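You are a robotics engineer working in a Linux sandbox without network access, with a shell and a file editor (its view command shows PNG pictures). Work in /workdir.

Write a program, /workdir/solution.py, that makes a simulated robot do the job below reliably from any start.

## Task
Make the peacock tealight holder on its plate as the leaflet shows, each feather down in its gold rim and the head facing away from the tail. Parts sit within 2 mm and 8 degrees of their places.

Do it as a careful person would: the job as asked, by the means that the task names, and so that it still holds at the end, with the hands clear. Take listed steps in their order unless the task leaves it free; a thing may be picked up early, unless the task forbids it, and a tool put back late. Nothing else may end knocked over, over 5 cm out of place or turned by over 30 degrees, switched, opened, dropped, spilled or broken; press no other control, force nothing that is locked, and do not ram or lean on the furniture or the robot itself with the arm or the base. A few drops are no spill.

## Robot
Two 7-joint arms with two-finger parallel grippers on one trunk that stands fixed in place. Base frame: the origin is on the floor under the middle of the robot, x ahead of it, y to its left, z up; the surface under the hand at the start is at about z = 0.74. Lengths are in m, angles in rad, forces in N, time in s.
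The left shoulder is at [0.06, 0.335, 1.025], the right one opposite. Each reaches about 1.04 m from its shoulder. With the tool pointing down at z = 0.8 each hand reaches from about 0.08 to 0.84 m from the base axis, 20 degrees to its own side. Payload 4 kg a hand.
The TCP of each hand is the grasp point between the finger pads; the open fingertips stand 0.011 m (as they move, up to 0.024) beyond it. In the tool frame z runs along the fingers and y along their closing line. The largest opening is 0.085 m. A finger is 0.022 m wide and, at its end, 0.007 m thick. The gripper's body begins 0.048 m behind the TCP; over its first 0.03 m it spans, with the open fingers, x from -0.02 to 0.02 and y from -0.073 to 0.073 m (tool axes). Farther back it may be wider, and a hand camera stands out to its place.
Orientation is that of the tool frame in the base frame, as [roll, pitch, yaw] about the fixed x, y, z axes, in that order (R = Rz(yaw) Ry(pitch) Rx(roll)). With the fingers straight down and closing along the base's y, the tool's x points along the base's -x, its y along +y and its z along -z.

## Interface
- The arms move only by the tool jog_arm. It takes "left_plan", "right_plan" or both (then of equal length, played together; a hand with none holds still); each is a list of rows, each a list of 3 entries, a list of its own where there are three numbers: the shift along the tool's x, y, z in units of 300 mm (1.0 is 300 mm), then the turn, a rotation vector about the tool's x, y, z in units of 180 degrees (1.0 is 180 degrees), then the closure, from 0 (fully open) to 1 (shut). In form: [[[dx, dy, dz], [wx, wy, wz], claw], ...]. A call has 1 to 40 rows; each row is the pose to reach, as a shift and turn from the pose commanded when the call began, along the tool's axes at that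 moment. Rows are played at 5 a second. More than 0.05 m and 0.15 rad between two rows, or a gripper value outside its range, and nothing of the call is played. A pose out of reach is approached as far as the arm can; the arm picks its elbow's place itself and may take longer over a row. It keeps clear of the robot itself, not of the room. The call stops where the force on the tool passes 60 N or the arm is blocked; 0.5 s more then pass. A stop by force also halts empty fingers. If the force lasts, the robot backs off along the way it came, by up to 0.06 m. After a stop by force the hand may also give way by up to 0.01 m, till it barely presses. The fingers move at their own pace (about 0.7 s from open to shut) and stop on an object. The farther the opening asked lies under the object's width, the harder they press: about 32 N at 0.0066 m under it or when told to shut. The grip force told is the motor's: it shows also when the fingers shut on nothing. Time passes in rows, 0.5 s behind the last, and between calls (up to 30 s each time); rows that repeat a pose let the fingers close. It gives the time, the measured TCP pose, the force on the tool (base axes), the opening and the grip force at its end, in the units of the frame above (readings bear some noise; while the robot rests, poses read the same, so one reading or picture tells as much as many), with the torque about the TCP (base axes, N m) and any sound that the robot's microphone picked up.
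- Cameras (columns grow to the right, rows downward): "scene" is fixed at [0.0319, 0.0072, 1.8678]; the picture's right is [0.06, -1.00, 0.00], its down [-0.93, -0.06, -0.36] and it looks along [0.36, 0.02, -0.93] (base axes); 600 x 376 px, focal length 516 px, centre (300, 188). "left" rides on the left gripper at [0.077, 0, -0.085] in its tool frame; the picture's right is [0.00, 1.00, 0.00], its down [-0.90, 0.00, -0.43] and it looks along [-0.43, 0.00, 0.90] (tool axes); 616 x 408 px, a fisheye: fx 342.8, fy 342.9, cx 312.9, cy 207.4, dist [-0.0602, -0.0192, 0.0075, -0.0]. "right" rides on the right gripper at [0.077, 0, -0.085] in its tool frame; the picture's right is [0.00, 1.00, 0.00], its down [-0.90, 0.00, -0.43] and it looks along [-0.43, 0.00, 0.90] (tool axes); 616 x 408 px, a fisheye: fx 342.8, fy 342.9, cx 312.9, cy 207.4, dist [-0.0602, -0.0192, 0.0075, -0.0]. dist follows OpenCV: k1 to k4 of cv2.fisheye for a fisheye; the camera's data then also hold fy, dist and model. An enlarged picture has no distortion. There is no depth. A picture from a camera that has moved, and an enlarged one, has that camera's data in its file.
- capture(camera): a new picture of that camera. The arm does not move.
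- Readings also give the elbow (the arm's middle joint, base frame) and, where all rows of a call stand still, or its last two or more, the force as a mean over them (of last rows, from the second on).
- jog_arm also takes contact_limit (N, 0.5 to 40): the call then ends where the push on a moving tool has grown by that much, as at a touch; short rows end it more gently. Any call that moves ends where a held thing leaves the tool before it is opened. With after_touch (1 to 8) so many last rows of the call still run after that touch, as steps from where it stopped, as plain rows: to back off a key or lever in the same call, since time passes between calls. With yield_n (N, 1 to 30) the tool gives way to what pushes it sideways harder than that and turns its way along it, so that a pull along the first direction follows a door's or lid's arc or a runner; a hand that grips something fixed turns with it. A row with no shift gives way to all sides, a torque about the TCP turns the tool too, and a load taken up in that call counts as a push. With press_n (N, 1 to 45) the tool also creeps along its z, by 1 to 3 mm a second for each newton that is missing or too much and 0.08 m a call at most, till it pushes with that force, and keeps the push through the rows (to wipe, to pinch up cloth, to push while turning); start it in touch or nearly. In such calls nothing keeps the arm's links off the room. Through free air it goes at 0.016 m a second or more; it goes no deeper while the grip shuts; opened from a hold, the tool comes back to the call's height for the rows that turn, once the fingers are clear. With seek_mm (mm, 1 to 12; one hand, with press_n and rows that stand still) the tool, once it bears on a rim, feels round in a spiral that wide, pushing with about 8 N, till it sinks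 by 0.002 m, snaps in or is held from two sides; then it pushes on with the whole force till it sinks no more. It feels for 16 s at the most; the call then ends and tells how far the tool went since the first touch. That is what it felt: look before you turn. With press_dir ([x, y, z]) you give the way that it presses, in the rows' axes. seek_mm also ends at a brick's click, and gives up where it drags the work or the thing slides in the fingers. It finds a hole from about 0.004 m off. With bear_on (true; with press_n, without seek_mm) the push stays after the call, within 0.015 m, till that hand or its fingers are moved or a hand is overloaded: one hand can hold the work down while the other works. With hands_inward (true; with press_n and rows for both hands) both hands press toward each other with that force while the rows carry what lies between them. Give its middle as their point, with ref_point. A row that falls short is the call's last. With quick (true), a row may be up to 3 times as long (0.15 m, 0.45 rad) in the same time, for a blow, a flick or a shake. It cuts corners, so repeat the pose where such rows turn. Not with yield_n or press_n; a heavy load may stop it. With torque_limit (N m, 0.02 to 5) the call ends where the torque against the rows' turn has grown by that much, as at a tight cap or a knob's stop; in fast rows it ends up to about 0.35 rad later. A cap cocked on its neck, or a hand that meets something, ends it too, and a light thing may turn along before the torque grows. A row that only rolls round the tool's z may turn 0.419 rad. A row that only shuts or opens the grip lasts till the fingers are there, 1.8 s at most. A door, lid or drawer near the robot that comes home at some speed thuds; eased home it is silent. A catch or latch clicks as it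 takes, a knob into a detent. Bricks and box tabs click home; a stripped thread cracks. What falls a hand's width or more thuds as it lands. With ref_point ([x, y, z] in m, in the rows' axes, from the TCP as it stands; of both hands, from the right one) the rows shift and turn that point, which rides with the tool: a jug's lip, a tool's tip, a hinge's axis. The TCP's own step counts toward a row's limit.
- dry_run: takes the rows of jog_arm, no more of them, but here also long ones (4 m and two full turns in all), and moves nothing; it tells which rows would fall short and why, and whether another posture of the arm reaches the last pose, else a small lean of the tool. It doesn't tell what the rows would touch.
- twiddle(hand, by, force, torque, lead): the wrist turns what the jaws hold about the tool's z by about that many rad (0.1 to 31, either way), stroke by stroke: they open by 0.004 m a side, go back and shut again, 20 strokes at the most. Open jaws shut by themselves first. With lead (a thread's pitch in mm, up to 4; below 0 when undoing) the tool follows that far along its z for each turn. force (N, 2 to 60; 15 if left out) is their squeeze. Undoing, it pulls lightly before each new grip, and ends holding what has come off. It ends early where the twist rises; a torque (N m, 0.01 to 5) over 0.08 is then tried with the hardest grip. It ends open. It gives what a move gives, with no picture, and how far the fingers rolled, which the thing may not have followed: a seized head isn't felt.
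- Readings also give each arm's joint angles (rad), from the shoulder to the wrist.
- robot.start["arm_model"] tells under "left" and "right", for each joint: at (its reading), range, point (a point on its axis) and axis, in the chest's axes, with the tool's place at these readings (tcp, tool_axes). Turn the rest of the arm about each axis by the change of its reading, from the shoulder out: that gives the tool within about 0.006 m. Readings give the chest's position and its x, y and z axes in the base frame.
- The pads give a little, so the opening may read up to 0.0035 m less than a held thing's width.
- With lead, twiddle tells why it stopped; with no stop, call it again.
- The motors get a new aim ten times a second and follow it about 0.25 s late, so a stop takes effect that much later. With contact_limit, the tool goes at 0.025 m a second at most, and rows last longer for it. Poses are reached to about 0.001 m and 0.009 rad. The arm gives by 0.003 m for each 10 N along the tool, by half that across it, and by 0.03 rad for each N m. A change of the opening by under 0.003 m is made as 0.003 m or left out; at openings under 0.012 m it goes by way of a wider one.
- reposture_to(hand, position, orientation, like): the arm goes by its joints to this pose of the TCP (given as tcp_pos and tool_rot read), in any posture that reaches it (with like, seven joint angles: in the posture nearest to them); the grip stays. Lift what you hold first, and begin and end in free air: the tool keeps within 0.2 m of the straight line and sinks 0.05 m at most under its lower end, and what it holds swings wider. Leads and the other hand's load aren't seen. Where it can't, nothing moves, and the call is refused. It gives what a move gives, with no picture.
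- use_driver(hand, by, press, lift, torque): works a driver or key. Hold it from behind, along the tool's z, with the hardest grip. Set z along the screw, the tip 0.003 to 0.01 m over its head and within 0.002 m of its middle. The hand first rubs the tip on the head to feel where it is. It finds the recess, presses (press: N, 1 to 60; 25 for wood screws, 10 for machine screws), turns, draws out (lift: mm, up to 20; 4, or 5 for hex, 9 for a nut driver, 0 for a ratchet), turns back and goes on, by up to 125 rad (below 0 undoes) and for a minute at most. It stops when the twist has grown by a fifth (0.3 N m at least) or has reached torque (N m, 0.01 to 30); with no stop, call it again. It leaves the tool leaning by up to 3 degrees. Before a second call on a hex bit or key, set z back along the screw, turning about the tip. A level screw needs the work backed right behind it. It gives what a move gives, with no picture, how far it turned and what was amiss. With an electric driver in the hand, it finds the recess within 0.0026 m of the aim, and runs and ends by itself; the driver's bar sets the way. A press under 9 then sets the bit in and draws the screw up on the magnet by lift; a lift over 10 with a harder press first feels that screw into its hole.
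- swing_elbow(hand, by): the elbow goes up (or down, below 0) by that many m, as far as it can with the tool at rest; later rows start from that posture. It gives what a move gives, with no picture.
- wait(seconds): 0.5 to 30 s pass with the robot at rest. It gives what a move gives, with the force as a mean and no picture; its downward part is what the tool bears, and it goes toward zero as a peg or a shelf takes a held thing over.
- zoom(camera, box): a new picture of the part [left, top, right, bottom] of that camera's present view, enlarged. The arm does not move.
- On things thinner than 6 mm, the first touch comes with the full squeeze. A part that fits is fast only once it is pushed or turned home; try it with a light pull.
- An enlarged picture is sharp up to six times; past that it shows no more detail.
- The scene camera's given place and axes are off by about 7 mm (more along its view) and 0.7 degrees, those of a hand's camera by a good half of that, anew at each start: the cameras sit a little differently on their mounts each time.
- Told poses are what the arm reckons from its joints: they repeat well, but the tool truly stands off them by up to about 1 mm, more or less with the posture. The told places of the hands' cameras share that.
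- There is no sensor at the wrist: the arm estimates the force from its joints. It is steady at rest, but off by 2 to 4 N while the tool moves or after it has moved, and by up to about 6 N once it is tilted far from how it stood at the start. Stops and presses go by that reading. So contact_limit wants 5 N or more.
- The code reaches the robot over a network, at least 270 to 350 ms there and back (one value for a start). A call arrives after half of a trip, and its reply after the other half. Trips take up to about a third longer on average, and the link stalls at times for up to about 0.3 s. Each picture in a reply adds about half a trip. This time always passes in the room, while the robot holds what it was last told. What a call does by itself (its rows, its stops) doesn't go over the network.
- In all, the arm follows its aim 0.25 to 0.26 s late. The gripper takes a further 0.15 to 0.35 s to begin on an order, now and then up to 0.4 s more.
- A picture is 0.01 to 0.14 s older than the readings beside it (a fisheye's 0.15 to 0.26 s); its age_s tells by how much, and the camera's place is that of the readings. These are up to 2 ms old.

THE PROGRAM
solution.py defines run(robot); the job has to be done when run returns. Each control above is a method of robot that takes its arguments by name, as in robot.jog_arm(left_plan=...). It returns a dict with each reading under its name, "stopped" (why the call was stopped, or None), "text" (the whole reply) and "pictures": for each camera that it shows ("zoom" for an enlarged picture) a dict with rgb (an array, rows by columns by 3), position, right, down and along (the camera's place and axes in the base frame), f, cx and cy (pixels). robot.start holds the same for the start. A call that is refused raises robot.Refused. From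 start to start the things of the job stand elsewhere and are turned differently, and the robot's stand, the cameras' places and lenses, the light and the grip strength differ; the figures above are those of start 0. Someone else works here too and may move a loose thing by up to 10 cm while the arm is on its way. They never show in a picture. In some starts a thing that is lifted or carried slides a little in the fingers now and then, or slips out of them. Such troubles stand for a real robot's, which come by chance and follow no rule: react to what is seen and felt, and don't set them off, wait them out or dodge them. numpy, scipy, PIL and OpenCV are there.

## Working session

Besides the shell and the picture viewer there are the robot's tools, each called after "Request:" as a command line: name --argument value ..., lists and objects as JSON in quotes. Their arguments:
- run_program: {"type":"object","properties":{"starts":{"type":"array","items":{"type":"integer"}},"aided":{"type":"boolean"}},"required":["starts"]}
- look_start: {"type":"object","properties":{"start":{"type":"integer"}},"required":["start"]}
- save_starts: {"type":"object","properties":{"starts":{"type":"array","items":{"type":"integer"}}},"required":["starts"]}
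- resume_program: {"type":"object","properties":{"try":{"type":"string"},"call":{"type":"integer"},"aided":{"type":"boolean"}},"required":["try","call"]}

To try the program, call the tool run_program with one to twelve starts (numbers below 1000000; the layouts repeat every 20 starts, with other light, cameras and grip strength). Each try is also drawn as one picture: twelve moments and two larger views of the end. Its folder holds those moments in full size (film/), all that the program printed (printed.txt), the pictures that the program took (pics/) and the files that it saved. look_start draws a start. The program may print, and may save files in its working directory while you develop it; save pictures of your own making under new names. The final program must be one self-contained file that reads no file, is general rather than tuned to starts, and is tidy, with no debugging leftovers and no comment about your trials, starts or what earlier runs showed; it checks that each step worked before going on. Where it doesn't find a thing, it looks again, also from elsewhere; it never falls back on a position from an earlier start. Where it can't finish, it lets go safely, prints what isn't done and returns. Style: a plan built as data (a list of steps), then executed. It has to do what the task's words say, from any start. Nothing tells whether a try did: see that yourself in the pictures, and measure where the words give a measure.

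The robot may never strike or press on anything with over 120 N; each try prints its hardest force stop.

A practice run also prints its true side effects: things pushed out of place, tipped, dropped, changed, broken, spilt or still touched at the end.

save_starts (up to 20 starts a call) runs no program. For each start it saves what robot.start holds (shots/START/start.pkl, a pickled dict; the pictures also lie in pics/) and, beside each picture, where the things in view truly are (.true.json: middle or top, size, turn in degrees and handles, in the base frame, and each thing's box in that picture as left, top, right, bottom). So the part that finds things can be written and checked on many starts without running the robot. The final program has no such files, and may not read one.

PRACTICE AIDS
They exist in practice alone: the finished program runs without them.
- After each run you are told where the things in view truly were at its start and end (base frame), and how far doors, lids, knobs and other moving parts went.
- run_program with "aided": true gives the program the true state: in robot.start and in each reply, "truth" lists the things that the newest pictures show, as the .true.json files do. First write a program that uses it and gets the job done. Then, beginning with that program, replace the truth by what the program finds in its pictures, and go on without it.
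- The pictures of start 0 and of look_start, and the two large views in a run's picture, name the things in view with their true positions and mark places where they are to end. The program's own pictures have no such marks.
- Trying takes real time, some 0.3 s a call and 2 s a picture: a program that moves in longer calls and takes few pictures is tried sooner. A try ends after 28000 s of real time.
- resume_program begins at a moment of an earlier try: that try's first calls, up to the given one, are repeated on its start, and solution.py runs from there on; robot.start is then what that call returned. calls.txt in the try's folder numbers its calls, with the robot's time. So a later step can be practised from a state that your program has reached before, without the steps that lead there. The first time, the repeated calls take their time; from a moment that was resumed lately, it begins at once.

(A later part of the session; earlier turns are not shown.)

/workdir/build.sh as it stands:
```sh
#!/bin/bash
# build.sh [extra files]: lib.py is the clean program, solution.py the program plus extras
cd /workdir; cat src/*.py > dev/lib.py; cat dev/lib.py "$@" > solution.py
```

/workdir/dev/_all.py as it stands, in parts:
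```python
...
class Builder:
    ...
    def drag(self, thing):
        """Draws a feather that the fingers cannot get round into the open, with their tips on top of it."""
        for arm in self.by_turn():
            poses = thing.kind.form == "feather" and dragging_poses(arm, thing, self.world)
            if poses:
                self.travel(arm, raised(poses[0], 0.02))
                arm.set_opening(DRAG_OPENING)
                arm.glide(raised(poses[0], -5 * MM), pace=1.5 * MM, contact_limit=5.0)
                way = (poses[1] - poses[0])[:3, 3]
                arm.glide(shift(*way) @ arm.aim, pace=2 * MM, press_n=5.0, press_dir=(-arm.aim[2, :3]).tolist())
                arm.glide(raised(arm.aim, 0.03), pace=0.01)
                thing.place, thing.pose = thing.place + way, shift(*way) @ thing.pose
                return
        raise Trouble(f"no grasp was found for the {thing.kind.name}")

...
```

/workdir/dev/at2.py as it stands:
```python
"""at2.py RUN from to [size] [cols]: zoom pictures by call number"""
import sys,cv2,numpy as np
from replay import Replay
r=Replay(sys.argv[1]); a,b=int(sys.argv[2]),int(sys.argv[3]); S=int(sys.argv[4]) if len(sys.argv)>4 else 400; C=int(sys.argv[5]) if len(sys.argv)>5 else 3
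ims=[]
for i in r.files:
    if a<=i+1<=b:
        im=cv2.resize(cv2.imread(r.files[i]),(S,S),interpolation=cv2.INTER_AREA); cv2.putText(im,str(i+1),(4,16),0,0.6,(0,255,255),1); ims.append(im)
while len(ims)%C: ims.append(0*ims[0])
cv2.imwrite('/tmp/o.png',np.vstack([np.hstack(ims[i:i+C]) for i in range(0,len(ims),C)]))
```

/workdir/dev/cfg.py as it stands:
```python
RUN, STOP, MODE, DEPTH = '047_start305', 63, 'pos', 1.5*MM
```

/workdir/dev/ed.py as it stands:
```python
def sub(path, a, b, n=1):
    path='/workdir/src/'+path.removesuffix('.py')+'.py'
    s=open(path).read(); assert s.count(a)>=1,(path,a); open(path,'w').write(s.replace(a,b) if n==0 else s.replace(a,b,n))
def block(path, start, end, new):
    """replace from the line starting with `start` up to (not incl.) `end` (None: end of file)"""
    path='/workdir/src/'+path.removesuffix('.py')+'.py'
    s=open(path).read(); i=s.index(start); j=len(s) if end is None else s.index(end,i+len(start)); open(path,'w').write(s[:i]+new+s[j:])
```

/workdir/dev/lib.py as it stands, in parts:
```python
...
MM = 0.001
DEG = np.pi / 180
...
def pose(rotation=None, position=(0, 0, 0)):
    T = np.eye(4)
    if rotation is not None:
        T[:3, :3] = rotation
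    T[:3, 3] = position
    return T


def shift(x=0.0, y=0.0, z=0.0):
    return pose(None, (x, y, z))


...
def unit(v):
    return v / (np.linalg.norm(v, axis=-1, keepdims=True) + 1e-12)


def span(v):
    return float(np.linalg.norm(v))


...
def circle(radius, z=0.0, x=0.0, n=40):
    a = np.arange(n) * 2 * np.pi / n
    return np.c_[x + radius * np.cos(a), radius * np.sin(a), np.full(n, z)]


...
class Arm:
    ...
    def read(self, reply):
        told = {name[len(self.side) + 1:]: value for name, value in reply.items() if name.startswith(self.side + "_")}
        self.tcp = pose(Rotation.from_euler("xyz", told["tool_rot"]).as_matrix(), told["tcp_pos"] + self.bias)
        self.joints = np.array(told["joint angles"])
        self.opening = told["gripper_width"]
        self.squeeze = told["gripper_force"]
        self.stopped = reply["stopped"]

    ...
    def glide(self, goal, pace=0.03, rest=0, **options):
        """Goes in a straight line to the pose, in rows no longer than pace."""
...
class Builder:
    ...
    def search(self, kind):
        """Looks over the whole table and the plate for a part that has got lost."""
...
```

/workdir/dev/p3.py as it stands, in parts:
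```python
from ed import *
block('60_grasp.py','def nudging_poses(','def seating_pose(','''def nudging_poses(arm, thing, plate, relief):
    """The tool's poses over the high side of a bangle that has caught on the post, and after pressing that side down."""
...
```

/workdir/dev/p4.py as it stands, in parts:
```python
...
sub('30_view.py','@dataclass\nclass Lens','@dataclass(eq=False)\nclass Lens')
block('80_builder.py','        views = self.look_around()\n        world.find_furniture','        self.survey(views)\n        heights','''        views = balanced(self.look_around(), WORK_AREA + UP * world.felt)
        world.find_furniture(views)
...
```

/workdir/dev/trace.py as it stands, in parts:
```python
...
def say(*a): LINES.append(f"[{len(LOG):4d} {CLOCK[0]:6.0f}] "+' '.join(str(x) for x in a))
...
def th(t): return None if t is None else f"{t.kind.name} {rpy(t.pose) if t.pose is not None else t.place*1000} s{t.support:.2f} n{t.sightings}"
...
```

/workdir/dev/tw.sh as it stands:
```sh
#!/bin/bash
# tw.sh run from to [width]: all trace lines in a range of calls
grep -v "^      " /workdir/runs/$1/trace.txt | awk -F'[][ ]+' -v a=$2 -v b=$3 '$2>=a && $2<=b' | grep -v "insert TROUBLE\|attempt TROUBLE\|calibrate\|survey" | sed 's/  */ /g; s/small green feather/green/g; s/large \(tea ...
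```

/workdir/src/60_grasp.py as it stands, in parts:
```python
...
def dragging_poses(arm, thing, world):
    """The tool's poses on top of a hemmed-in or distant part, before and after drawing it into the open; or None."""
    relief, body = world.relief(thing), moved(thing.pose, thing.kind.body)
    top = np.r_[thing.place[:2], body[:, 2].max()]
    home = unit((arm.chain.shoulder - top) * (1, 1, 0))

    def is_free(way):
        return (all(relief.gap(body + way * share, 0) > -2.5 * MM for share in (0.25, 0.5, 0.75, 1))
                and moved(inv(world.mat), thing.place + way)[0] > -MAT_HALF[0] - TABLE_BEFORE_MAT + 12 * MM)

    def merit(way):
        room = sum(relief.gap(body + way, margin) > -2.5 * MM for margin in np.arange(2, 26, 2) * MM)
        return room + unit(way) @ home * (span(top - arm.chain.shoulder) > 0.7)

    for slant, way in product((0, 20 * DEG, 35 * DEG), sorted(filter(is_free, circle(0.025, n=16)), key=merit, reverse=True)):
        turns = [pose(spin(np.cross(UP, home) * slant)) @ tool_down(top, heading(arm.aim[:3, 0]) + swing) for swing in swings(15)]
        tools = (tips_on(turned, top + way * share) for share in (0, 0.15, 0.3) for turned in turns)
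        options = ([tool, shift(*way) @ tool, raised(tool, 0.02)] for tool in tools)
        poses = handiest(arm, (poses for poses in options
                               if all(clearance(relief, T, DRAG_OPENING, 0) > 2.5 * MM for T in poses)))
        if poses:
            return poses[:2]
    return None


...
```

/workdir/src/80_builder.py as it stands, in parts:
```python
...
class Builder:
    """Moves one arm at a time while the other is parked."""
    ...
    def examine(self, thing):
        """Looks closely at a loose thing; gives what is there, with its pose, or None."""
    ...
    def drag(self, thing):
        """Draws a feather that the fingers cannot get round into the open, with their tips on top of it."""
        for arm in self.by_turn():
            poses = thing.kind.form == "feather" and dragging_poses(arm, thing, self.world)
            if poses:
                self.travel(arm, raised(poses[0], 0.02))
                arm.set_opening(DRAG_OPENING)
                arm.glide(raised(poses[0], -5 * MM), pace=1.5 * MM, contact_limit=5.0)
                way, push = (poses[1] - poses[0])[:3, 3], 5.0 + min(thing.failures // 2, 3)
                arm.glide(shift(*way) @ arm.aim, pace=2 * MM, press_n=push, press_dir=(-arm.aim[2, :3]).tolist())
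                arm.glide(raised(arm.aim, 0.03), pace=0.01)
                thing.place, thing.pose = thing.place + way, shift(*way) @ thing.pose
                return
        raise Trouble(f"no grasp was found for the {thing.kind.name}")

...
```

```bash
cd /workdir/dev; cat > drags.py <<'E'
import re, glob, numpy as np
num=lambda s: np.array([float(x) for x in s.split()])
for f in sorted(glob.glob('/workdir/runs/0[34]*/trace.txt')):
    L=open(f).read().split('\n'); ex=[]
    for i,l in enumerate(L):
        m=re.search(r'examine \w+ .*-> (\w+ \w+ feather) \[([^\]]*)\].* mid \[([^\]]*)\]',l)
        if m: ex.append((i,m[1],num(m[2]),num(m[3])))
    for i,l in enumerate(L):
        m=re.search(r'\] drag (\w+ \w+ feather) \[([^\]]*)\]',l)
        if not m: continue
        p=num(m[2]); b=[e for e in ex if e[0]<i and e[1]==m[1] and np.linalg.norm(e[2][:2]-p[:2])<27]
        if not b: continue
        b=b[-1]; a=[e for e in ex if e[0]>i and e[1]==m[1] and np.linalg.norm(e[3][:2]-b[3][:2])<50]
        way=p[:2]-b[2][:2]
        s=f"{f.split('/')[3]} {l[1:5]} {m[1].split()[1]:5s} roll{b[2][3]:5.0f} yaw{b[2][5]:5.0f} way{np.round(way)}"
        if a: d=a[0][3][:2]-b[3][:2]; s+=f" moved{np.round(d)} along {d@way/25:.0f} roll{a[0][2][3]:5.0f} yaw{a[0][2][5]:5.0f}"
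        print(s)
E
python drags.py
```

```text
032_start144  138 green roll   -3 yaw -126 way[-23.  10.] moved[-22.  10.] along 24 roll    0 yaw -127
032_start144  152 green roll  -90 yaw  -94 way[23. 10.] moved[14.  0.] along 13 roll -180 yaw  -98
032_start152  130 green roll  -89 yaw  103 way[-10. -23.] moved[-14. -11.] along 15 roll  178 yaw  131
032_start155  372 blue  roll   -0 yaw  -25 way[ 0. 25.] moved[-0. 18.] along 18 roll   -0 yaw  -27
032_start157   56 green roll   90 yaw -100 way[-18.  18.] moved[-13.   5.] along 13 roll  180 yaw  -98
033_start157   56 green roll   91 yaw  -99 way[-18.  18.] moved[-13.   5.] along 13 roll  179 yaw -101
034_start157   56 green roll   90 yaw -100 way[-18.  18.] moved[-13.   5.] along 13 roll  177 yaw -103
034_start164  136 green roll   -0 yaw -126 way[-23.  10.] moved[ 0. -1.] along -1 roll   -0 yaw -127
034_start164  187 green roll   -0 yaw -127 way[-23.  10.] moved[-14.   5.] along 15 roll   90 yaw -104
034_start165   55 green roll  -90 yaw  102 way[-18.  18.] moved[-0.  1.] along 1 roll  -91 yaw  102
034_start165  178 green roll  -91 yaw  102 way[-18.  18.] moved[-1.  1.] along 1 roll  -91 yaw  102
034_start165  189 green roll  -91 yaw  102 way[-10.  23.] moved[-1.  2.] along 2 roll  -91 yaw  101
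035_start157   56 green roll   90 yaw  -99 way[-18.  18.] moved[-13.   5.] along 13 roll  176 yaw -102
035_start164  143 green roll   -0 yaw -127 way[-23.  10.] moved[-19.   8.] along 21 roll   -0 yaw -127
035_start167  138 green roll  -89 yaw  -90 way[-25.   0.] moved[-14.  -2.] along 14 roll  179 yaw -106
036_start157   56 green roll   91 yaw  -99 way[-18. -18.] moved[-0. -0.] along 0 roll   89 yaw  -99
036_start157  180 green roll   89 yaw  -99 way[-18.  18.] moved[-14.   6.] along 14 roll  180 yaw -109
036_start164  141 green roll   -0 yaw -126 way[-23.  10.] moved[-17.   8.] along 19 roll   -0 yaw -127
036_start167  122 green roll  -91 yaw  -88 way[-25.   0.] moved[-15.  -1.] along 15 roll -179 yaw -112
038_start170   57 green roll  -90 yaw   89 way[-25.   0.] moved[-11.  -0.] along 11 roll -180 yaw   64
038_start178  145 green roll   -0 yaw  -11 way[10. 23.] moved[ 7. 14.] along 15 roll  -91 yaw  -27
039_start176  114 blue  roll   -1 yaw -124 way[-23.  10.] moved[-3.  3.] along 4 roll   -1 yaw -123
039_start176  147 blue  roll    4 yaw -124 way[-23.  10.] moved[-19.   8.] along 21 roll   -4 yaw -123
039_start176  159 blue  roll   -4 yaw -123 way[-23.  10.] moved[1. 0.] along -0 roll    2 yaw -123
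039_start176  172 blue  roll    2 yaw -123 way[-23.  10.] moved[-17.  11.] along 20 roll    6 yaw -122
039_start176  184 blue  roll    6 yaw -122 way[-18.  18.] moved[-13.  18.] along 22 roll    0 yaw -121
039_start176  196 blue  roll    0 yaw -121 way[ 0. 25.] moved[-2. 18.] along 18 roll  -14 yaw -120
039_start176  215 blue  roll    9 yaw -121 way[ 0. 25.] moved[-1. 12.] along 12 roll    0 yaw -120
039_start176  226 blue  roll    0 yaw -120 way[ 0. 25.] moved[-1. 16.] along 16 roll    0 yaw -120
039_start176  237 blue  roll    0 yaw -120 way[ 0. 25.] moved[ 0. 18.] along 18 roll    0 yaw -120
039_start176  249 blue  roll    0 yaw -120 way[ 0. 25.] moved[-1. 17.] along 17 roll    0 yaw -120
039_start176  260 blue  roll    0 yaw -120 way[ 0. 25.]
039_start185   56 blue  roll    0 yaw -156 way[-23. -10.] moved[-22.  -7.] along 23 roll   -0 yaw -155
040_start182   80 green roll    0 yaw   77 way[-23.  10.] moved[-10.   5.] along 11 roll   -0 yaw   80
040_start187  140 green roll   74 yaw  -88 way[-25.   0.] moved[-16.   1.] along 16 roll -180 yaw -113
040_start189  214 green roll   90 yaw  167 way[-10.  23.] moved[-3. -3.] along -2 roll  180 yaw -171
040_start196  473 blue  roll   -0 yaw -124 way[-23.  10.] moved[-20.   8.] along 21 roll   -0 yaw -124
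041_start264  142 green roll   -3 yaw -126 way[-25.   0.] moved[-21.   2.] along 21 roll   -0 yaw -129
041_start265  161 green roll  -91 yaw  102 way[-18.  18.] moved[-1.  1.] along 1 roll  -92 yaw  101
041_start265  172 green roll  -92 yaw  101 way[-18.  18.] moved[-2.  3.] along 4 roll  -92 yaw  100
041_start265  183 green roll  -92 yaw  100 way[-10.  23.] moved[0. 0.] along 0 roll  -91 yaw  100
041_start270   56 green roll  -89 yaw   89 way[-25.   0.] moved[-9. -1.] along 9 roll -177 yaw   64
041_start272  141 green roll  -89 yaw  103 way[-10. -23.] moved[-15.  -9.] along 14 roll  180 yaw  125
041_start275  385 blue  roll    0 yaw  -26 way[10. 23.] moved[ 6. 16.] along 17 roll   -0 yaw  -26
041_start277   55 green roll   90 yaw  -99 way[-18.  18.] moved[-14.   4.] along 13 roll  179 yaw -103
046_start316  545 blue  roll    0 yaw -124 way[-23.  10.] moved[-20.   8.] along 22 roll    0 yaw -124
047_start305   68 green roll  -90 yaw  103 way[-18.  18.] moved[0. 0.] along 0 roll  -89 yaw  102
047_start305  200 green roll  -89 yaw  102 way[-18.  18.] moved[0. 1.] along 0 roll  -89 yaw   91
047_start305  211 green roll  -89 yaw   91 way[-18.  18.] moved[-1.  1.] along 1 roll  -87 yaw   91
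047_start305  222 green roll  -87 yaw   91 way[-18.  18.] moved[ 0. -0.] along -0 roll  -88 yaw   91
047_start305  233 green roll  -88 yaw   91 way[-18.  18.] moved[-0.  0.] along 0 roll  -88 yaw   91
047_start305  244 green roll  -88 yaw   91 way[-18.  18.] moved[-1.  1.] along 1 roll  -88 yaw   90
047_start305  255 green roll  -88 yaw   90 way[-18.  18.] moved[-1.  2.] along 1 roll  -88 yaw   90
047_start305  266 green roll  -88 yaw   90 way[-18.  18.] moved[-0. -0.] along -0 roll  -88 yaw   90
047_start305  277 green roll  -88 yaw   90 way[-18.  18.] moved[0. 0.] along 0 roll  -88 yaw   90
047_start305  288 green roll  -88 yaw   90 way[-18.  18.] moved[-0.  0.] along 0 roll  -88 yaw   90
047_start305  299 green roll  -88 yaw   90 way[-18.  18.] moved[-0.  1.] along 1 roll  -88 yaw   91
047_start305  310 green roll  -88 yaw   91 way[-10.  23.] moved[1. 1.] along 0 roll  -91 yaw   94
047_start305  321 green roll  -91 yaw   94 way[-18.  18.] moved[-1.  0.] along 0 roll  -89 yaw   93
047_start305  332 green roll  -89 yaw   93 way[-18.  18.] moved[0. 0.] along 0 roll  -90 yaw   93
047_start316  449 blue  roll    0 yaw -124 way[-25.   0.] moved[-18.   2.] along 18 roll    0 yaw -125
048_start305   82 green roll    0 yaw  124 way[-23.  10.] moved[ 0. -3.] along -2 roll    0 yaw  113
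048_start305  200 green roll    0 yaw  113 way[-23.  10.] moved[-9.  4.] along 10 roll  -90 yaw   86
048_start327  111 green roll   90 yaw  -89 way[-25.   0.] moved[-12.  -6.] along 12 roll  180 yaw  -87
048_start332  176 green roll   -0 yaw  127 way[-18. -18.] moved[0. 0.] along -0 roll    0 yaw  127
048_start332  214 green roll    0 yaw  127 way[-18. -18.] moved[-12. -12.] along 17 roll    0 yaw  127
```

```bash
cd /workdir/dev; cat > e.py <<'E'
from ed import *
sub('80_builder.py', '''                way, push = (poses[1] - poses[0])[:3, 3], 5.0 + min(thing.failures // 2, 3)
                arm.glide(shift(*way) @ arm.aim, pace=2 * MM, press_n=push, press_dir=(-arm.aim[2, :3]).tolist())
''','''                way = (poses[1] - poses[0])[:3, 3]
                arm.glide(shift(*way) @ arm.aim, pace=2 * MM, press_n=5.0, press_dir=(-arm.aim[2, :3]).tolist())
''')
sub('60_grasp.py', '''    home = unit((arm.chain.shoulder - top) * (1, 1, 0))

    def is_free''', '''    home = unit((arm.chain.shoulder - top) * (1, 1, 0))
    across = thing.pose[:3, 2] * (1, 1, 0)      # on its flank it does not slide, but a short way across tips it over
    ways = circle(0.025 - 0.007 * span(across), n=16)

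    def is_free''')
sub('60_grasp.py', '''        return room + unit(way) @ home * (span(top - arm.chain.shoulder) > 0.7)

    for slant, way in product((0, 20 * DEG, 35 * DEG), sorted(filter(is_free, circle(0.025, n=16)), key=merit, reverse=True)):
''', '''        return room + unit(way) @ home * (span(top - arm.chain.shoulder) > 0.7) + 20 * abs(unit(way) @ across)

    for slant, way in product((0, 20 * DEG, 35 * DEG), sorted(filter(is_free, ways), key=merit, reverse=True)):
''')
E
PYTHONPATH=$PYTHONPATH:. python e.py
cat > x_drag.py <<'E'
_drag = Builder.drag
def drag(self, thing):
    say('before', th(thing), thing.place*1000)
    _drag(self, thing)
    self.examine(thing)
    raise Done
Builder.drag = drag
E
cd ..; echo "RUN, STOP = '047_start305', 63" > dev/cfg.py; ./build.sh dev/trace.py dev/hybrid.py dev/x_drag.py dev/cfg.py
```

```text
(no output)
```

Request:
resume_program --try "047_start305" --call 63 --aided true

```text
start 305: the program ran to its end; ended at 217 s after 11 calls; force stops 0; side effects: none; picture: runs/050_start305/film.png
truly, at the start (base frame, m): peacock plate middle [0.513, -0.125, 0.772], turned -90.0 degrees; purple silk bangle middle [0.341, -0.324, 0.754], turned 34.0 degrees; gold silk bangle middle [0.386, -0.439, 0.756], turned 94.0 degrees; purple silk bangle middle [0.486, -0.455, 0.756], turned 93.0 degrees; candle cup middle [0.534, -0.31, 0.761], turned -84.0 degrees; tealight middle [0.602, -0.34, 0.759], turned -109.0 degrees; peacock head middle [0.515, -0.391, 0.791], turned -27.0 degrees; large teal feather middle [0.583, 0.055, 0.757], turned 123.0 degrees; large blue feather middle [0.734, 0.101, 0.746], turned 24.0 degrees; large teal feather middle [0.443, 0.272, 0.746], turned 13.0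 degrees; large blue feather middle [0.628, 0.201, 0.757], turned 119.0 degrees; large teal feather middle [0.421, 0.197, 0.757], turned 148.0 degrees; large blue feather middle [0.587, 0.27, 0.746], turned -80.0 degrees; large teal feather middle [0.367, -0.011, 0.757], turned -175.0 degrees; small green feather middle [0.529, 0.078, 0.757], turned -41.0 degrees; small green feather middle [0.37, -0.09, 0.757], turned -132.0 degrees
truly, at the end (base frame, m): peacock plate middle [0.513, -0.125, 0.772], turned -90.0 degrees; purple silk bangle middle [0.341, -0.324, 0.754], turned 34.0 degrees; gold silk bangle middle [0.386, -0.439, 0.756], turned 94.0 degrees; purple silk bangle middle [0.486, -0.455, 0.756], turned 93.0 degrees; candle cup middle [0.534, -0.31, 0.761], turned -84.0 degrees; tealight middle [0.602, -0.34, 0.759], turned -109.0 degrees; peacock head middle [0.515, -0.391, 0.791], turned -27.0 degrees; large teal feather middle [0.583, 0.055, 0.757], turned 123.0 degrees; large blue feather middle [0.734, 0.101, 0.746], turned 24.0 degrees; large teal feather middle [0.443, 0.272, 0.746], turned 13.0 degrees; large blue feather middle [0.628, 0.201, 0.757], turned 119.0 degrees; large teal feather middle [0.421, 0.197, 0.757], turned 148.0 degrees; large blue feather middle [0.587, 0.27, 0.746], turned -80.0 degrees; large teal feather middle [0.367, -0.011, 0.757], turned -175.0 degrees; small green feather middle [0.529, 0.078, 0.757], turned -41.0 degrees; small green feather middle [0.37, -0.09, 0.757], turned -132.0 degrees
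calls 74 sim 215 cpu 10 real 33
[  63    187] examine right green [ 335.5 -195.8  747. ] s0.80 n6 -> green [ 337.  -197.1  747.1  -90.3   24.2  102.7] s0.96 n1 mid [ 330.5 -195.1  745.6] TRUE small green 
[  63    187] topple False green [ 337.  -197.1  747.1  -90.3   24.2  102.7] s0.96 n1 
[  63    187] choose_grasp none 
[  63    187] before green [ 337.  -197.1  747.1  -90.3   24.2  102.7] s0.96 n1 [ 330.5 -195.1  745.6]
[  66    204] STOPPED jog_arm stopped in row 15 (right hand): the force on the tool changed by as much as was asked; the commanded pose now lies on the row's line, as far along as the tool got
[  68    209] drag green [ 319.  -197.1  747.1  -90.3   24.2  102.7] s0.96 n1 
[  74    215] examine right green [ 319.  -197.1  747.1  -90.3   24.2  102.7] s0.96 n1 -> green [ 318.  -193.1  751.2 -179.9    0.    82.4] s1.00 n1 mid [ 318.5 -189.4  745
```

```bash
cd /workdir; ./build.sh dev/trace.py; python -c "import solution"
```

```text
(no output)
```

Request:
run_program --starts '[345,347,349,350,352,357]' --aided true

```text
start 345: the program ran to its end; ended at 1288 s after 680 calls; force stops 0; side effects: none; picture: runs/051_start345/film.png
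truly, at the start (base frame, m): peacock plate middle [0.513, -0.125, 0.772], turned -90.0 degrees; purple silk bangle middle [0.341, -0.324, 0.754], turned 34.0 degrees; gold silk bangle middle [0.386, -0.439, 0.756], turned 94.0 degrees; purple silk bangle middle [0.486, -0.455, 0.756], turned 93.0 degrees; candle cup middle [0.534, -0.31, 0.761], turned -84.0 degrees; tealight middle [0.602, -0.34, 0.759], turned -109.0 degrees; peacock head middle [0.515, -0.391, 0.791], turned -27.0 degrees; large teal feather middle [0.583, 0.055, 0.757], turned 123.0 degrees; large blue feather middle [0.734, 0.101, 0.746], turned 24.0 degrees; large teal feather middle [0.443, 0.272, 0.746], turned 13.0 degrees; large blue feather middle [0.628, 0.201, 0.757], turned 119.0 degrees; large teal feather middle [0.421, 0.197, 0.757], turned 148.0 degrees; large blue feather middle [0.587, 0.27, 0.746], turned -80.0 degrees; large teal feather middle [0.367, -0.011, 0.757], turned -175.0 degrees; small green feather middle [0.529, 0.078, 0.757], turned -41.0 degrees; small green feather middle [0.37, -0.09, 0.757], turned -132.0 degrees
truly, at the end (base frame, m): peacock plate middle [0.513, -0.125, 0.772], turned -90.0 degrees; purple silk bangle middle [0.496, -0.125, 0.768], turned 32.0 degrees; gold silk bangle middle [0.494, -0.124, 0.778], turned 93.0 degrees; purple silk bangle middle [0.495, -0.125, 0.788], turned 95.0 degrees; candle cup middle [0.496, -0.125, 0.794], turned -84.0 degrees; tealight middle [0.496, -0.125, 0.806], turned -108.0 degrees; peacock head middle [0.429, -0.125, 0.803], turned -91.0 degrees; large teal feather middle [0.58, -0.174, 0.769], turned -30.0 degrees; large blue feather middle [0.593, -0.125, 0.769], turned 3.0 degrees; large teal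 feather middle [0.58, -0.076, 0.769], turned 30.0 degrees; large blue feather middle [0.544, -0.21, 0.769], turned -61.0 degrees; large teal feather middle [0.495, -0.026, 0.769], turned 90.0 degrees; large blue feather middle [0.545, -0.04, 0.769], turned 60.0 degrees; large teal feather middle [0.495, -0.223, 0.769], turned -90.0 degrees; small green feather middle [0.545, -0.163, 0.769], turned -38.0 degrees; small green feather middle [0.51, -0.185, 0.769], turned -77.0 degrees
small green feather in inner rim 1: the small green feather has moved in the fingers
large teal feather in outer rim 5: the large teal feather is no longer where it was
The peacock tealight holder is finished.
calls 680 sim 1287 cpu 67 real 1004

start 347: the program ran to its end; ended at 1325 s after 730 calls; force stops 0; side effects: none; picture: runs/051_start347/film.png
truly, at the start (base frame, m): peacock plate middle [0.513, -0.025, 0.772], turned -90.0 degrees; purple silk bangle middle [0.357, -0.02, 0.756], turned 89.0 degrees; gold silk bangle middle [0.379, -0.374, 0.756], turned 48.0 degrees; purple silk bangle middle [0.53, -0.294, 0.756], turned 5.0 degrees; candle cup middle [0.359, -0.234, 0.761], turned 101.0 degrees; tealight middle [0.627, -0.223, 0.759], turned -38.0 degrees; peacock head middle [0.574, -0.388, 0.78], turned 14.0 degrees; large teal feather middle [0.577, 0.141, 0.757], turned -161.0 degrees; large blue feather middle [0.638, 0.157, 0.757], turned -99.0 degrees; large teal feather middle [0.511, 0.318, 0.757], turned -65.0 degrees; large blue feather middle [0.338, 0.061, 0.752], turned -34.0 degrees; large teal feather middle [0.578, 0.32, 0.757], turned 155.0 degrees; large blue feather middle [0.441, 0.252, 0.757], turned -153.0 degrees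; large teal feather middle [0.332, 0.115, 0.757], turned -179.0 degrees; small green feather middle [0.403, 0.143, 0.757], turned -10.0 degrees; small green feather middle [0.491, 0.213, 0.757], turned 20.0 degrees
truly, at the end (base frame, m): peacock plate middle [0.513, -0.025, 0.772], turned -90.0 degrees; purple silk bangle middle [0.494, -0.024, 0.768], turned 89.0 degrees; gold silk bangle middle [0.496, -0.025, 0.778], turned 51.0 degrees; purple silk bangle middle [0.495, -0.025, 0.788], turned 5.0 degrees; candle cup middle [0.496, -0.025, 0.794], turned 101.0 degrees; tealight middle [0.495, -0.024, 0.806], turned -38.0 degrees; peacock head middle [0.429, -0.025, 0.803], turned -87.0 degrees; large teal feather middle [0.58, -0.074, 0.769], turned -30.0 degrees; large blue feather middle [0.593, -0.025, 0.769], turned 0.0 degrees; large teal feather middle [0.495, 0.073, 0.769], turned 89.0 degrees; large blue feather middle [0.544, -0.11, 0.769], turned -60.0 degrees; large teal feather middle [0.58, 0.024, 0.769], turned 30.0 degrees; large blue feather middle [0.544, 0.06, 0.769], turned 61.0 degrees; large teal feather middle [0.495, -0.123, 0.769], turned -90.0 degrees; small green feather middle [0.544, -0.063, 0.769], turned -38.0 degrees; small green feather middle [0.557, -0.025, 0.769], turned 0.0 degrees
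small green feather in inner rim 5: no grasp was found for the small green feather
small green feather in inner rim 5: no grasp was found for the small green feather
small green feather in inner rim 5: no grasp was found for the small green feather
The peacock tealight holder is finished.
calls 730 sim 1324 cpu 73 real 1064

start 349: the program ran to its end; ended at 1453 s after 740 calls; force stops 0; side effects: none; picture: runs/051_start349/film.png
truly, at the start (base frame, m): peacock plate middle [0.463, 0.025, 0.772], turned -90.0 degrees; purple silk bangle middle [0.291, -0.002, 0.754], turned 173.0 degrees; gold silk bangle middle [0.292, -0.322, 0.751], turned -54.0 degrees; purple silk bangle middle [0.418, -0.266, 0.756], turned -107.0 degrees; candle cup middle [0.478, -0.174, 0.761], turned -84.0 degrees; tealight middle [0.617, -0.227, 0.748], turned 117.0 degrees; peacock head middle [0.54, -0.303, 0.791], turned 26.0 degrees; large teal feather middle [0.65, 0.28, 0.746], turned 78.0 degrees; large blue feather middle [0.579, 0.266, 0.757], turned 139.0 degrees; large teal feather middle [0.533, 0.404, 0.746], turned -133.0 degrees; large blue feather middle [0.331, 0.246, 0.757], turned 140.0 degrees; large teal feather middle [0.374, 0.326, 0.757], turned -71.0 degrees; large blue feather middle [0.49, 0.337, 0.757], turned -30.0 degrees; large teal feather middle [0.478, 0.271, 0.757], turned -35.0 degrees; small green feather middle [0.588, 0.328, 0.757], turned -97.0 degrees; small green feather middle [0.381, 0.268, 0.757], turned -155.0 degrees
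truly, at the end (base frame, m): peacock plate middle [0.463, 0.025, 0.772], turned -90.0 degrees; purple silk bangle middle [0.446, 0.026, 0.768], turned 176.0 degrees; gold silk bangle middle [0.445, 0.025, 0.778], turned -53.0 degrees; purple silk bangle middle [0.445, 0.025, 0.788], turned -109.0 degrees; candle cup middle [0.445, 0.025, 0.794], turned -84.0 degrees; tealight middle [0.445, 0.026, 0.806], turned 161.0 degrees; peacock head middle [0.379, 0.025, 0.803], turned -90.0 degrees; large teal feather middle [0.53, 0.074, 0.769], turned 32.0 degrees; large blue feather middle [0.495, -0.06, 0.769], turned -60.0 degrees; large teal feather middle [0.445, 0.123, 0.769], turned 89.0 degrees; large blue feather middle [0.543, 0.025, 0.769], turned -1.0 degrees; large teal feather middle [0.53, -0.024, 0.769], turned -29.0 degrees; large blue feather middle [0.495, 0.11, 0.769], turned 61.0 degrees; large teal feather middle [0.445, -0.073, 0.769], turned -90.0 degrees; small green feather middle [0.494, -0.014, 0.769], turned -37.0 degrees; small green feather middle [0.46, -0.036, 0.769], turned -76.0 degrees
tealight in the cup: the tealight slipped out of the fingers
The peacock tealight holder is finished.
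calls 740 sim 1453 cpu 75 real 1129

start 350: the program ran to its end; ended at 1495 s after 822 calls; force stops 0; side effects: none; picture: runs/051_start350/film.png
truly, at the start (base frame, m): peacock plate middle [0.513, -0.025, 0.772], turned -90.0 degrees; purple silk bangle middle [0.361, -0.282, 0.756], turned -96.0 degrees; gold silk bangle middle [0.363, -0.375, 0.752], turned -40.0 degrees; purple silk bangle middle [0.507, -0.289, 0.756], turned 93.0 degrees; candle cup middle [0.481, -0.211, 0.761], turned 101.0 degrees; tealight middle [0.621, -0.204, 0.759], turned 98.0 degrees; peacock head middle [0.524, -0.387, 0.78], turned 64.0 degrees; large teal feather middle [0.737, 0.218, 0.746], turned -124.0 degrees; large blue feather middle [0.619, 0.222, 0.757], turned 79.0 degrees; large teal feather middle [0.458, 0.25, 0.757], turned 148.0 degrees; large blue feather middle [0.484, 0.143, 0.757], turned 20.0 degrees; large teal feather middle [0.471, 0.331, 0.753], turned 97.0 degrees; large blue feather middle [0.571, 0.337, 0.749], turned 18.0 degrees; large teal feather middle [0.352, 0.131, 0.757], turned -135.0 degrees; small green feather middle [0.353, 0.067, 0.757], turned -137.0 degrees; small green feather middle [0.351, 0.314, 0.757], turned 39.0 degrees
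truly, at the end (base frame, m): peacock plate middle [0.512, -0.025, 0.772], turned -90.0 degrees; purple silk bangle middle [0.495, -0.025, 0.788], turned -91.0 degrees; gold silk bangle middle [0.494, -0.026, 0.778], turned -40.0 degrees; purple silk bangle middle [0.494, -0.024, 0.768], turned 99.0 degrees; candle cup middle [0.495, -0.025, 0.794], turned 100.0 degrees; tealight middle [0.495, -0.025, 0.806], turned 98.0 degrees; peacock head middle [0.429, -0.025, 0.803], turned -89.0 degrees; large teal feather middle [0.58, 0.025, 0.769], turned 30.0 degrees; large blue feather middle [0.593, -0.024, 0.769], turned 0.0 degrees; large teal feather middle [0.495, 0.073, 0.769], turned 90.0 degrees; large blue feather middle [0.544, -0.109, 0.769], turned -61.0 degrees; large teal feather middle [0.58, -0.074, 0.769], turned -29.0 degrees; large blue feather middle [0.543, 0.061, 0.769], turned 61.0 degrees; large teal feather middle [0.495, -0.123, 0.769], turned -90.0 degrees; small green feather middle [0.51, -0.084, 0.769], turned -76.0 degrees; small green feather middle [0.544, 0.014, 0.769], turned 39.0 degrees
large teal feather in outer rim 3: the large teal feather is no longer where it was
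purple bangle number 1 on the post: the purple bangle slipped out of the fingers
purple bangle number 3 on the post: the purple bangle slipped out of the fingers
purple bangle number 3 on the post: the purple bangle has moved in the fingers
purple bangle number 3 on the post: the purple bangle slipped out of the fingers
purple bangle number 3 on the post: the purple bangle slipped out of the fingers
peacock head in its socket: the peacock head has moved in the fingers
The peacock tealight holder is finished.
calls 822 sim 1495 cpu 87 real 1144

start 352: the program ran to its end; ended at 1264 s after 674 calls; force stops 0; side effects: none; picture: runs/051_start352/film.png
truly, at the start (base frame, m): peacock plate middle [0.413, -0.175, 0.772], turned -90.0 degrees; purple silk bangle middle [0.326, -0.351, 0.756], turned -1.0 degrees; gold silk bangle middle [0.26, -0.508, 0.754], turned 167.0 degrees; purple silk bangle middle [0.366, -0.571, 0.745], turned 147.0 degrees; candle cup middle [0.553, -0.519, 0.758], turned 160.0 degrees; tealight middle [0.551, -0.45, 0.755], turned 9.0 degrees; peacock head middle [0.402, -0.465, 0.791], turned 98.0 degrees; large teal feather middle [0.453, 0.055, 0.757], turned -98.0 degrees; large blue feather middle [0.585, 0.077, 0.746], turned 11.0 degrees; large teal feather middle [0.291, 0.105, 0.757], turned -80.0 degrees; large blue feather middle [0.257, 0.003, 0.757], turned -60.0 degrees; large teal feather middle [0.311, 0.222, 0.746], turned 162.0 degrees; large blue feather middle [0.371, 0.222, 0.746], turned 14.0 degrees; large teal feather middle [0.251, -0.114, 0.757], turned 41.0 degrees; small green feather middle [0.534, 0.125, 0.757], turned -28.0 degrees; small green feather middle [0.231, 0.111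, 0.746], turned -76.0 degrees
truly, at the end (base frame, m): peacock plate middle [0.413, -0.175, 0.772], turned -90.0 degrees; purple silk bangle middle [0.394, -0.175, 0.768], turned -1.0 degrees; gold silk bangle middle [0.395, -0.176, 0.778], turned 169.0 degrees; purple silk bangle middle [0.395, -0.175, 0.788], turned 144.0 degrees; candle cup middle [0.395, -0.175, 0.794], turned 179.0 degrees; tealight middle [0.395, -0.175, 0.806], turned 26.0 degrees; peacock head middle [0.329, -0.175, 0.803], turned -91.0 degrees; large teal feather middle [0.395, -0.273, 0.769], turned -90.0 degrees; large blue feather middle [0.493, -0.175, 0.769], turned 0.0 degrees; large teal feather middle [0.48, -0.126, 0.769], turned 30.0 degrees; large blue feather middle [0.444, -0.26, 0.769], turned -60.0 degrees; large teal feather middle [0.395, -0.077, 0.769], turned 89.0 degrees; large blue feather middle [0.444, -0.09, 0.769], turned 61.0 degrees; large teal feather middle [0.48, -0.223, 0.769], turned -30.0 degrees; small green feather middle [0.457, -0.175, 0.769], turned 0.0 degrees; small green feather middle [0.41, -0.114, 0.769], turned 76.0 degrees
The peacock tealight holder is finished.
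calls 674 sim 1264 cpu 66 real 990

start 357: the program ran to its end; ended at 1271 s after 688 calls; force stops 0; side effects: none; picture: runs/051_start357/film.png
truly, at the start (base frame, m): peacock plate middle [0.463, -0.125, 0.772], turned -90.0 degrees; purple silk bangle middle [0.306, -0.33, 0.756], turned -7.0 degrees; gold silk bangle middle [0.325, -0.449, 0.756], turned -87.0 degrees; purple silk bangle middle [0.445, -0.415, 0.756], turned -90.0 degrees; candle cup middle [0.424, -0.34, 0.761], turned -34.0 degrees; tealight middle [0.545, -0.315, 0.759], turned -90.0 degrees; peacock head middle [0.496, -0.498, 0.78], turned 75.0 degrees; large teal feather middle [0.635, 0.128, 0.746], turned -42.0 degrees; large blue feather middle [0.578, 0.096, 0.757], turned 89.0 degrees; large teal feather middle [0.43, 0.192, 0.757], turned 172.0 degrees; large blue feather middle [0.552, 0.227, 0.755], turned 90.0 degrees; large teal feather middle [0.427, 0.269, 0.746], turned 0.0 degrees; large blue feather middle [0.33, 0.22, 0.757], turned -34.0 degrees; large teal feather middle [0.59, 0.196, 0.757], turned 86.0 degrees; small green feather middle [0.453, 0.031, 0.757], turned -80.0 degrees; small green feather middle [0.329, 0.023, 0.757], turned -174.0 degrees
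truly, at the end (base frame, m): peacock plate middle [0.463, -0.125, 0.772], turned -90.0 degrees; purple silk bangle middle [0.445, -0.126, 0.768], turned -9.0 degrees; gold silk bangle middle [0.445, -0.125, 0.778], turned -89.0 degrees; purple silk bangle middle [0.445, -0.125, 0.788], turned -94.0 degrees; candle cup middle [0.445, -0.125, 0.794], turned -34.0 degrees; tealight middle [0.445, -0.125, 0.806], turned -82.0 degrees; peacock head middle [0.379, -0.125, 0.803], turned -88.0 degrees; large teal feather middle [0.53, -0.174, 0.769], turned -29.0 degrees; large blue feather middle [0.494, -0.21, 0.769], turned -60.0 degrees; large teal feather middle [0.445, -0.223, 0.769], turned -90.0 degrees; large blue feather middle [0.494, -0.04, 0.769], turned 60.0 degrees; large teal feather middle [0.445, -0.027, 0.769], turned 91.0 degrees; large blue feather middle [0.544, -0.125, 0.769], turned 0.0 degrees; large teal feather middle [0.53, -0.075, 0.769], turned 30.0 degrees; small green feather middle [0.46, -0.185, 0.769], turned -76.0 degrees; small green feather middle [0.494, -0.163, 0.769], turned -38.0 degrees
tealight in the cup: the tealight is no longer where it was
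The peacock tealight holder is finished.
calls 688 sim 1271 cpu 70 real 970
```

```bash
cd /workdir/dev; python drags.py | grep ^051; n=$(grep -m1 "drag TROUBLE" ../runs/051_start347/trace.txt | cut -c2-5); ./tw.sh 051_start347 $((n-120)) $((n+110)) 190 | grep -v "\] ml \|\] tp \|line_up\|insert\|inspect"
```

```text
[ 84 225] attempt ==== green in inner rim 1 True 
[ 89 231] ex right green [407.4 143.5 751.4 -0. -0. 170.4] s0.99 n1 mid [403.7 144.1 756.7] TRUE small green [403. 143. 757.] yaw-10 tilt0 
[ 89 231] choose_grasp right seat w16 gap3.5 lean0 cost-1.8 [ 0. 0. 28.7 180. 0. 180. ] tool [ 407.4 143.5 780.1 -180. 0. -9.6] 
[ 97 247] pick opening 14.8 F 16.9 load [ -0.4 0.1 28.5 -180. 0. -179.6] 
[ 115 268] attempt ==== green in inner rim 2 True 
[ 120 274] ex right green [ 495. 215.8 751.4 0. 0. -160.4] s0.64 n1 mid [491.5 214.6 755.2] TRUE small green [491. 213. 757.] yaw20 tilt0 
[ 120 274] choose_grasp right seat w16 gap3.5 lean0 cost-1.8 [ 0. 0. 28.7 180. 0. 180. ] tool [495. 215.8 780.1 180. -0. 19.6] 
[ 128 286] pick opening 14.8 F 16.3 load [ -0.1 0.1 28.8 -180. 0. 180. ] 
[ 146 308] attempt ==== green in inner rim 3 True 
[ 153 316] ex right green [332.3 174.8 746.9 -89.4 -23.2 -89.4] s0.86 n1 mid [338.2 171.4 748.4] TRUE large teal f [332. 115. 757.] yaw-179 tilt90 
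[ 153 316] topple False green [332.3 174.8 746.9 -89.4 -23.2 -89.4] s0.86 n1 
[ 153 316] choose_grasp none 
[ 156 324] STOPPED jog_arm stopped in row 17 (right hand): the force on the tool changed by as much as was asked; the commanded pose now lies on the row's line, as far along as the tool got
[ 158 329] drag green [314.3 174.8 746.9 -89.4 -23.2 -89.4] s0.86 n1 
[ 158 329] attempt ==== green in inner rim 4 False 
[ 166 347] ex left green [547.4 374. 740.4 0. 0. -16. ] s1.00 n1 mid [550.9 373. 745.6] TRUE large teal f [578. 320. 757.] yaw155 tilt0 
[ 166 347] choose_grasp left seat w16 gap3.5 lean0 cost-1.8 [ 0. 0. 28.7 180. 0. 0. ] tool [ 547.4 374. 769.1 -180. 0. -16. ] 
[ 174 364] pick opening 14.8 F 17.4 load [ -0. 0. 28.6 -180. 0. -0.1] 
[ 188 386] attempt ==== green in inner rim 4 True 
[ 193 394] ex left green [ 319.1 170.8 748.5 -116.9 24.2 -93.2] s0.74 n1 mid [324.3 168.2 744.5] TRUE large teal f [332. 115. 757.] yaw-179 tilt90 
[ 198 399] ex left teal [ 338.9 113.9 751. 172.5 -89.5 -175.1] s0.78 n1 mid [333. 114.2 756.7] TRUE large teal f [332. 115. 757.] yaw-179 tilt90 
[ 198 399] choose_grasp none 
[ 198 399] drag TROUBLE no grasp was found for the green
[ 203 406] ex left green [ 319. 170.7 748.6 -118.7 24.6 -93.4] s0.67 n1 mid [324.1 168.2 744.4] TRUE large teal f [332. 115. 757.] yaw-179 tilt90 
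[ 203 406] choose_grasp none 
[ 203 406] drag TROUBLE no grasp was found for the green
[ 208 412] ex left green [ 319.2 170.7 748.4 -118.4 24.7 -93.5] s0.68 n1 mid [324.2 168.2 744.3] TRUE large teal f [332. 115. 757.] yaw-179 tilt90 
[ 213 419] ex left tealight [ 354.2 136.8 773.4 175.9 -62.3 -177.1] s0.51 n1 mid [347.1 137. 769.7] TRUE large teal f [332. 115. 757.] yaw-179 tilt90 
[ 213 419] choose_grasp none 
[ 213 419] drag TROUBLE no grasp was found for the green
[ 218 425] ex left green [ 319.4 171.3 746.9 -112.5 15.5 -94.2] s0.58 n1 mid [324.7 168. 743.7] TRUE large teal f [332. 115. 757.] yaw-179 tilt90 
[ 218 425] choose_grasp left move w23 gap2.0 lean110 cost51.9 [ -1.1 -21.1 -2.2 12. 70. 90. ] tool [325.1 166.5 766.8 176.5 -2.4 176.5] 
[ 226 438] pick opening 22.0 F 17.2 load [ 3.7 -21.7 -2.3 0. 70. 90. ] 
[ 234 461] lay_down green [521. 221.4 761.1] s0.80 n2 
[ 234 461] attempt ==== green in inner rim 5 False 
[ 241 473] ex left green [ 525.8 218.1 762.5 180. 0.1 -175.9] s0.99 n1 mid [522.1 217.8 756.6] TRUE large blue f [441. 252. 757.] yaw-153 tilt0 
[ 241 473] choose_grasp right move w16 gap3.5 lean120 cost52.2 [ 17.1 0. -11.3 0. 60. 180. ] tool [ 508.7 216.9 773.8 -179.9 -60.1 4. ] 
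[ 242 489] route right 4 legs 
[ 252 515] pick opening 14.8 F 17.3 load [ 17.2 0. -11.4 0. 60. 180. ] 
[ 253 515] REFUSED reposture_to it found no way there; nothing moved
[ 261 537] lay_down green [409.1 130.8 768.1] s0.80 n2 
[ 261 537] attempt ==== green in inner rim 5 False 
[ 268 548] ex right green [405.8 126.5 758.2 -91.1 -56.9 -87.2] s0.99 n1 mid [411.8 124.7 761.3] TRUE large teal f [332. 115. 757.] yaw-179 tilt90 
[ 273 565] topple True green [401.6 124.3 761.3] s0.99 n1 
[ 273 565] attempt ==== green in inner rim 5 False 
[ 279 571] ex right green [ 397.9 127.1 751.4 0. 0. -143.3] s1.00 n1 mid [394.9 124.9 756.8] TRUE large teal f [332. 115. 757.] yaw-179 tilt90 
[ 279 571] choose_grasp right seat w16 gap3.5 lean0 cost-1.8 [ 0. 0. 28.7 180. 0. 180. ] tool [397.9 127.1 780.1 180. -0. 36.7] 
[ 287 586] pick opening 14.8 F 16.6 load [ -0.1 0.1 29.2 -180. 0. 179.4] 
[ 299 604] attempt ==== green in inner rim 5 True 
[ 306 614] ex right teal [338.1 115.8 750.2 33.7 -89.9 -35.1] s0.69 n1 mid [332.2 115.9 755.9] TRUE large teal f [332. 115. 757.] yaw-179 tilt90 
```

```bash
cd /workdir/dev; python at2.py 051_start347 148 219 330 5 >/dev/null; ls /tmp/o.png; sed -i 's#runs/0\[34\]\*#runs/0[345]*#' drags.py; python drags.py | grep ^05
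```

```text
/tmp/o.png
050_start305   68 green roll  -90 yaw  103 way[-18.   0.] moved[-12.   6.] along 9 roll -180 yaw   82
051_start345   67 green roll  -90 yaw  103 way[-17.  -7.] moved[-11.  -3.] along 8 roll -180 yaw   84
051_start347  158 green roll  -89 yaw  -89 way[-18.   0.] moved[-14.  -3.] along 10 roll -117 yaw  -93
051_start349  196 green roll   90 yaw  166 way[ 7. 17.] moved[ 4. 10.] along 8 roll -180 yaw  176
051_start350   68 green roll  -89 yaw   90 way[-18.   0.] moved[-12.   0.] along 8 roll -180 yaw   64
051_start352  147 green roll  -89 yaw  104 way[ -7. -17.] moved[-13.  -5.] along 7 roll -180 yaw   98
051_start357  124 green roll   90 yaw  -99 way[-18.   0.] moved[-12.   0.] along 8 roll  180 yaw  -72
```

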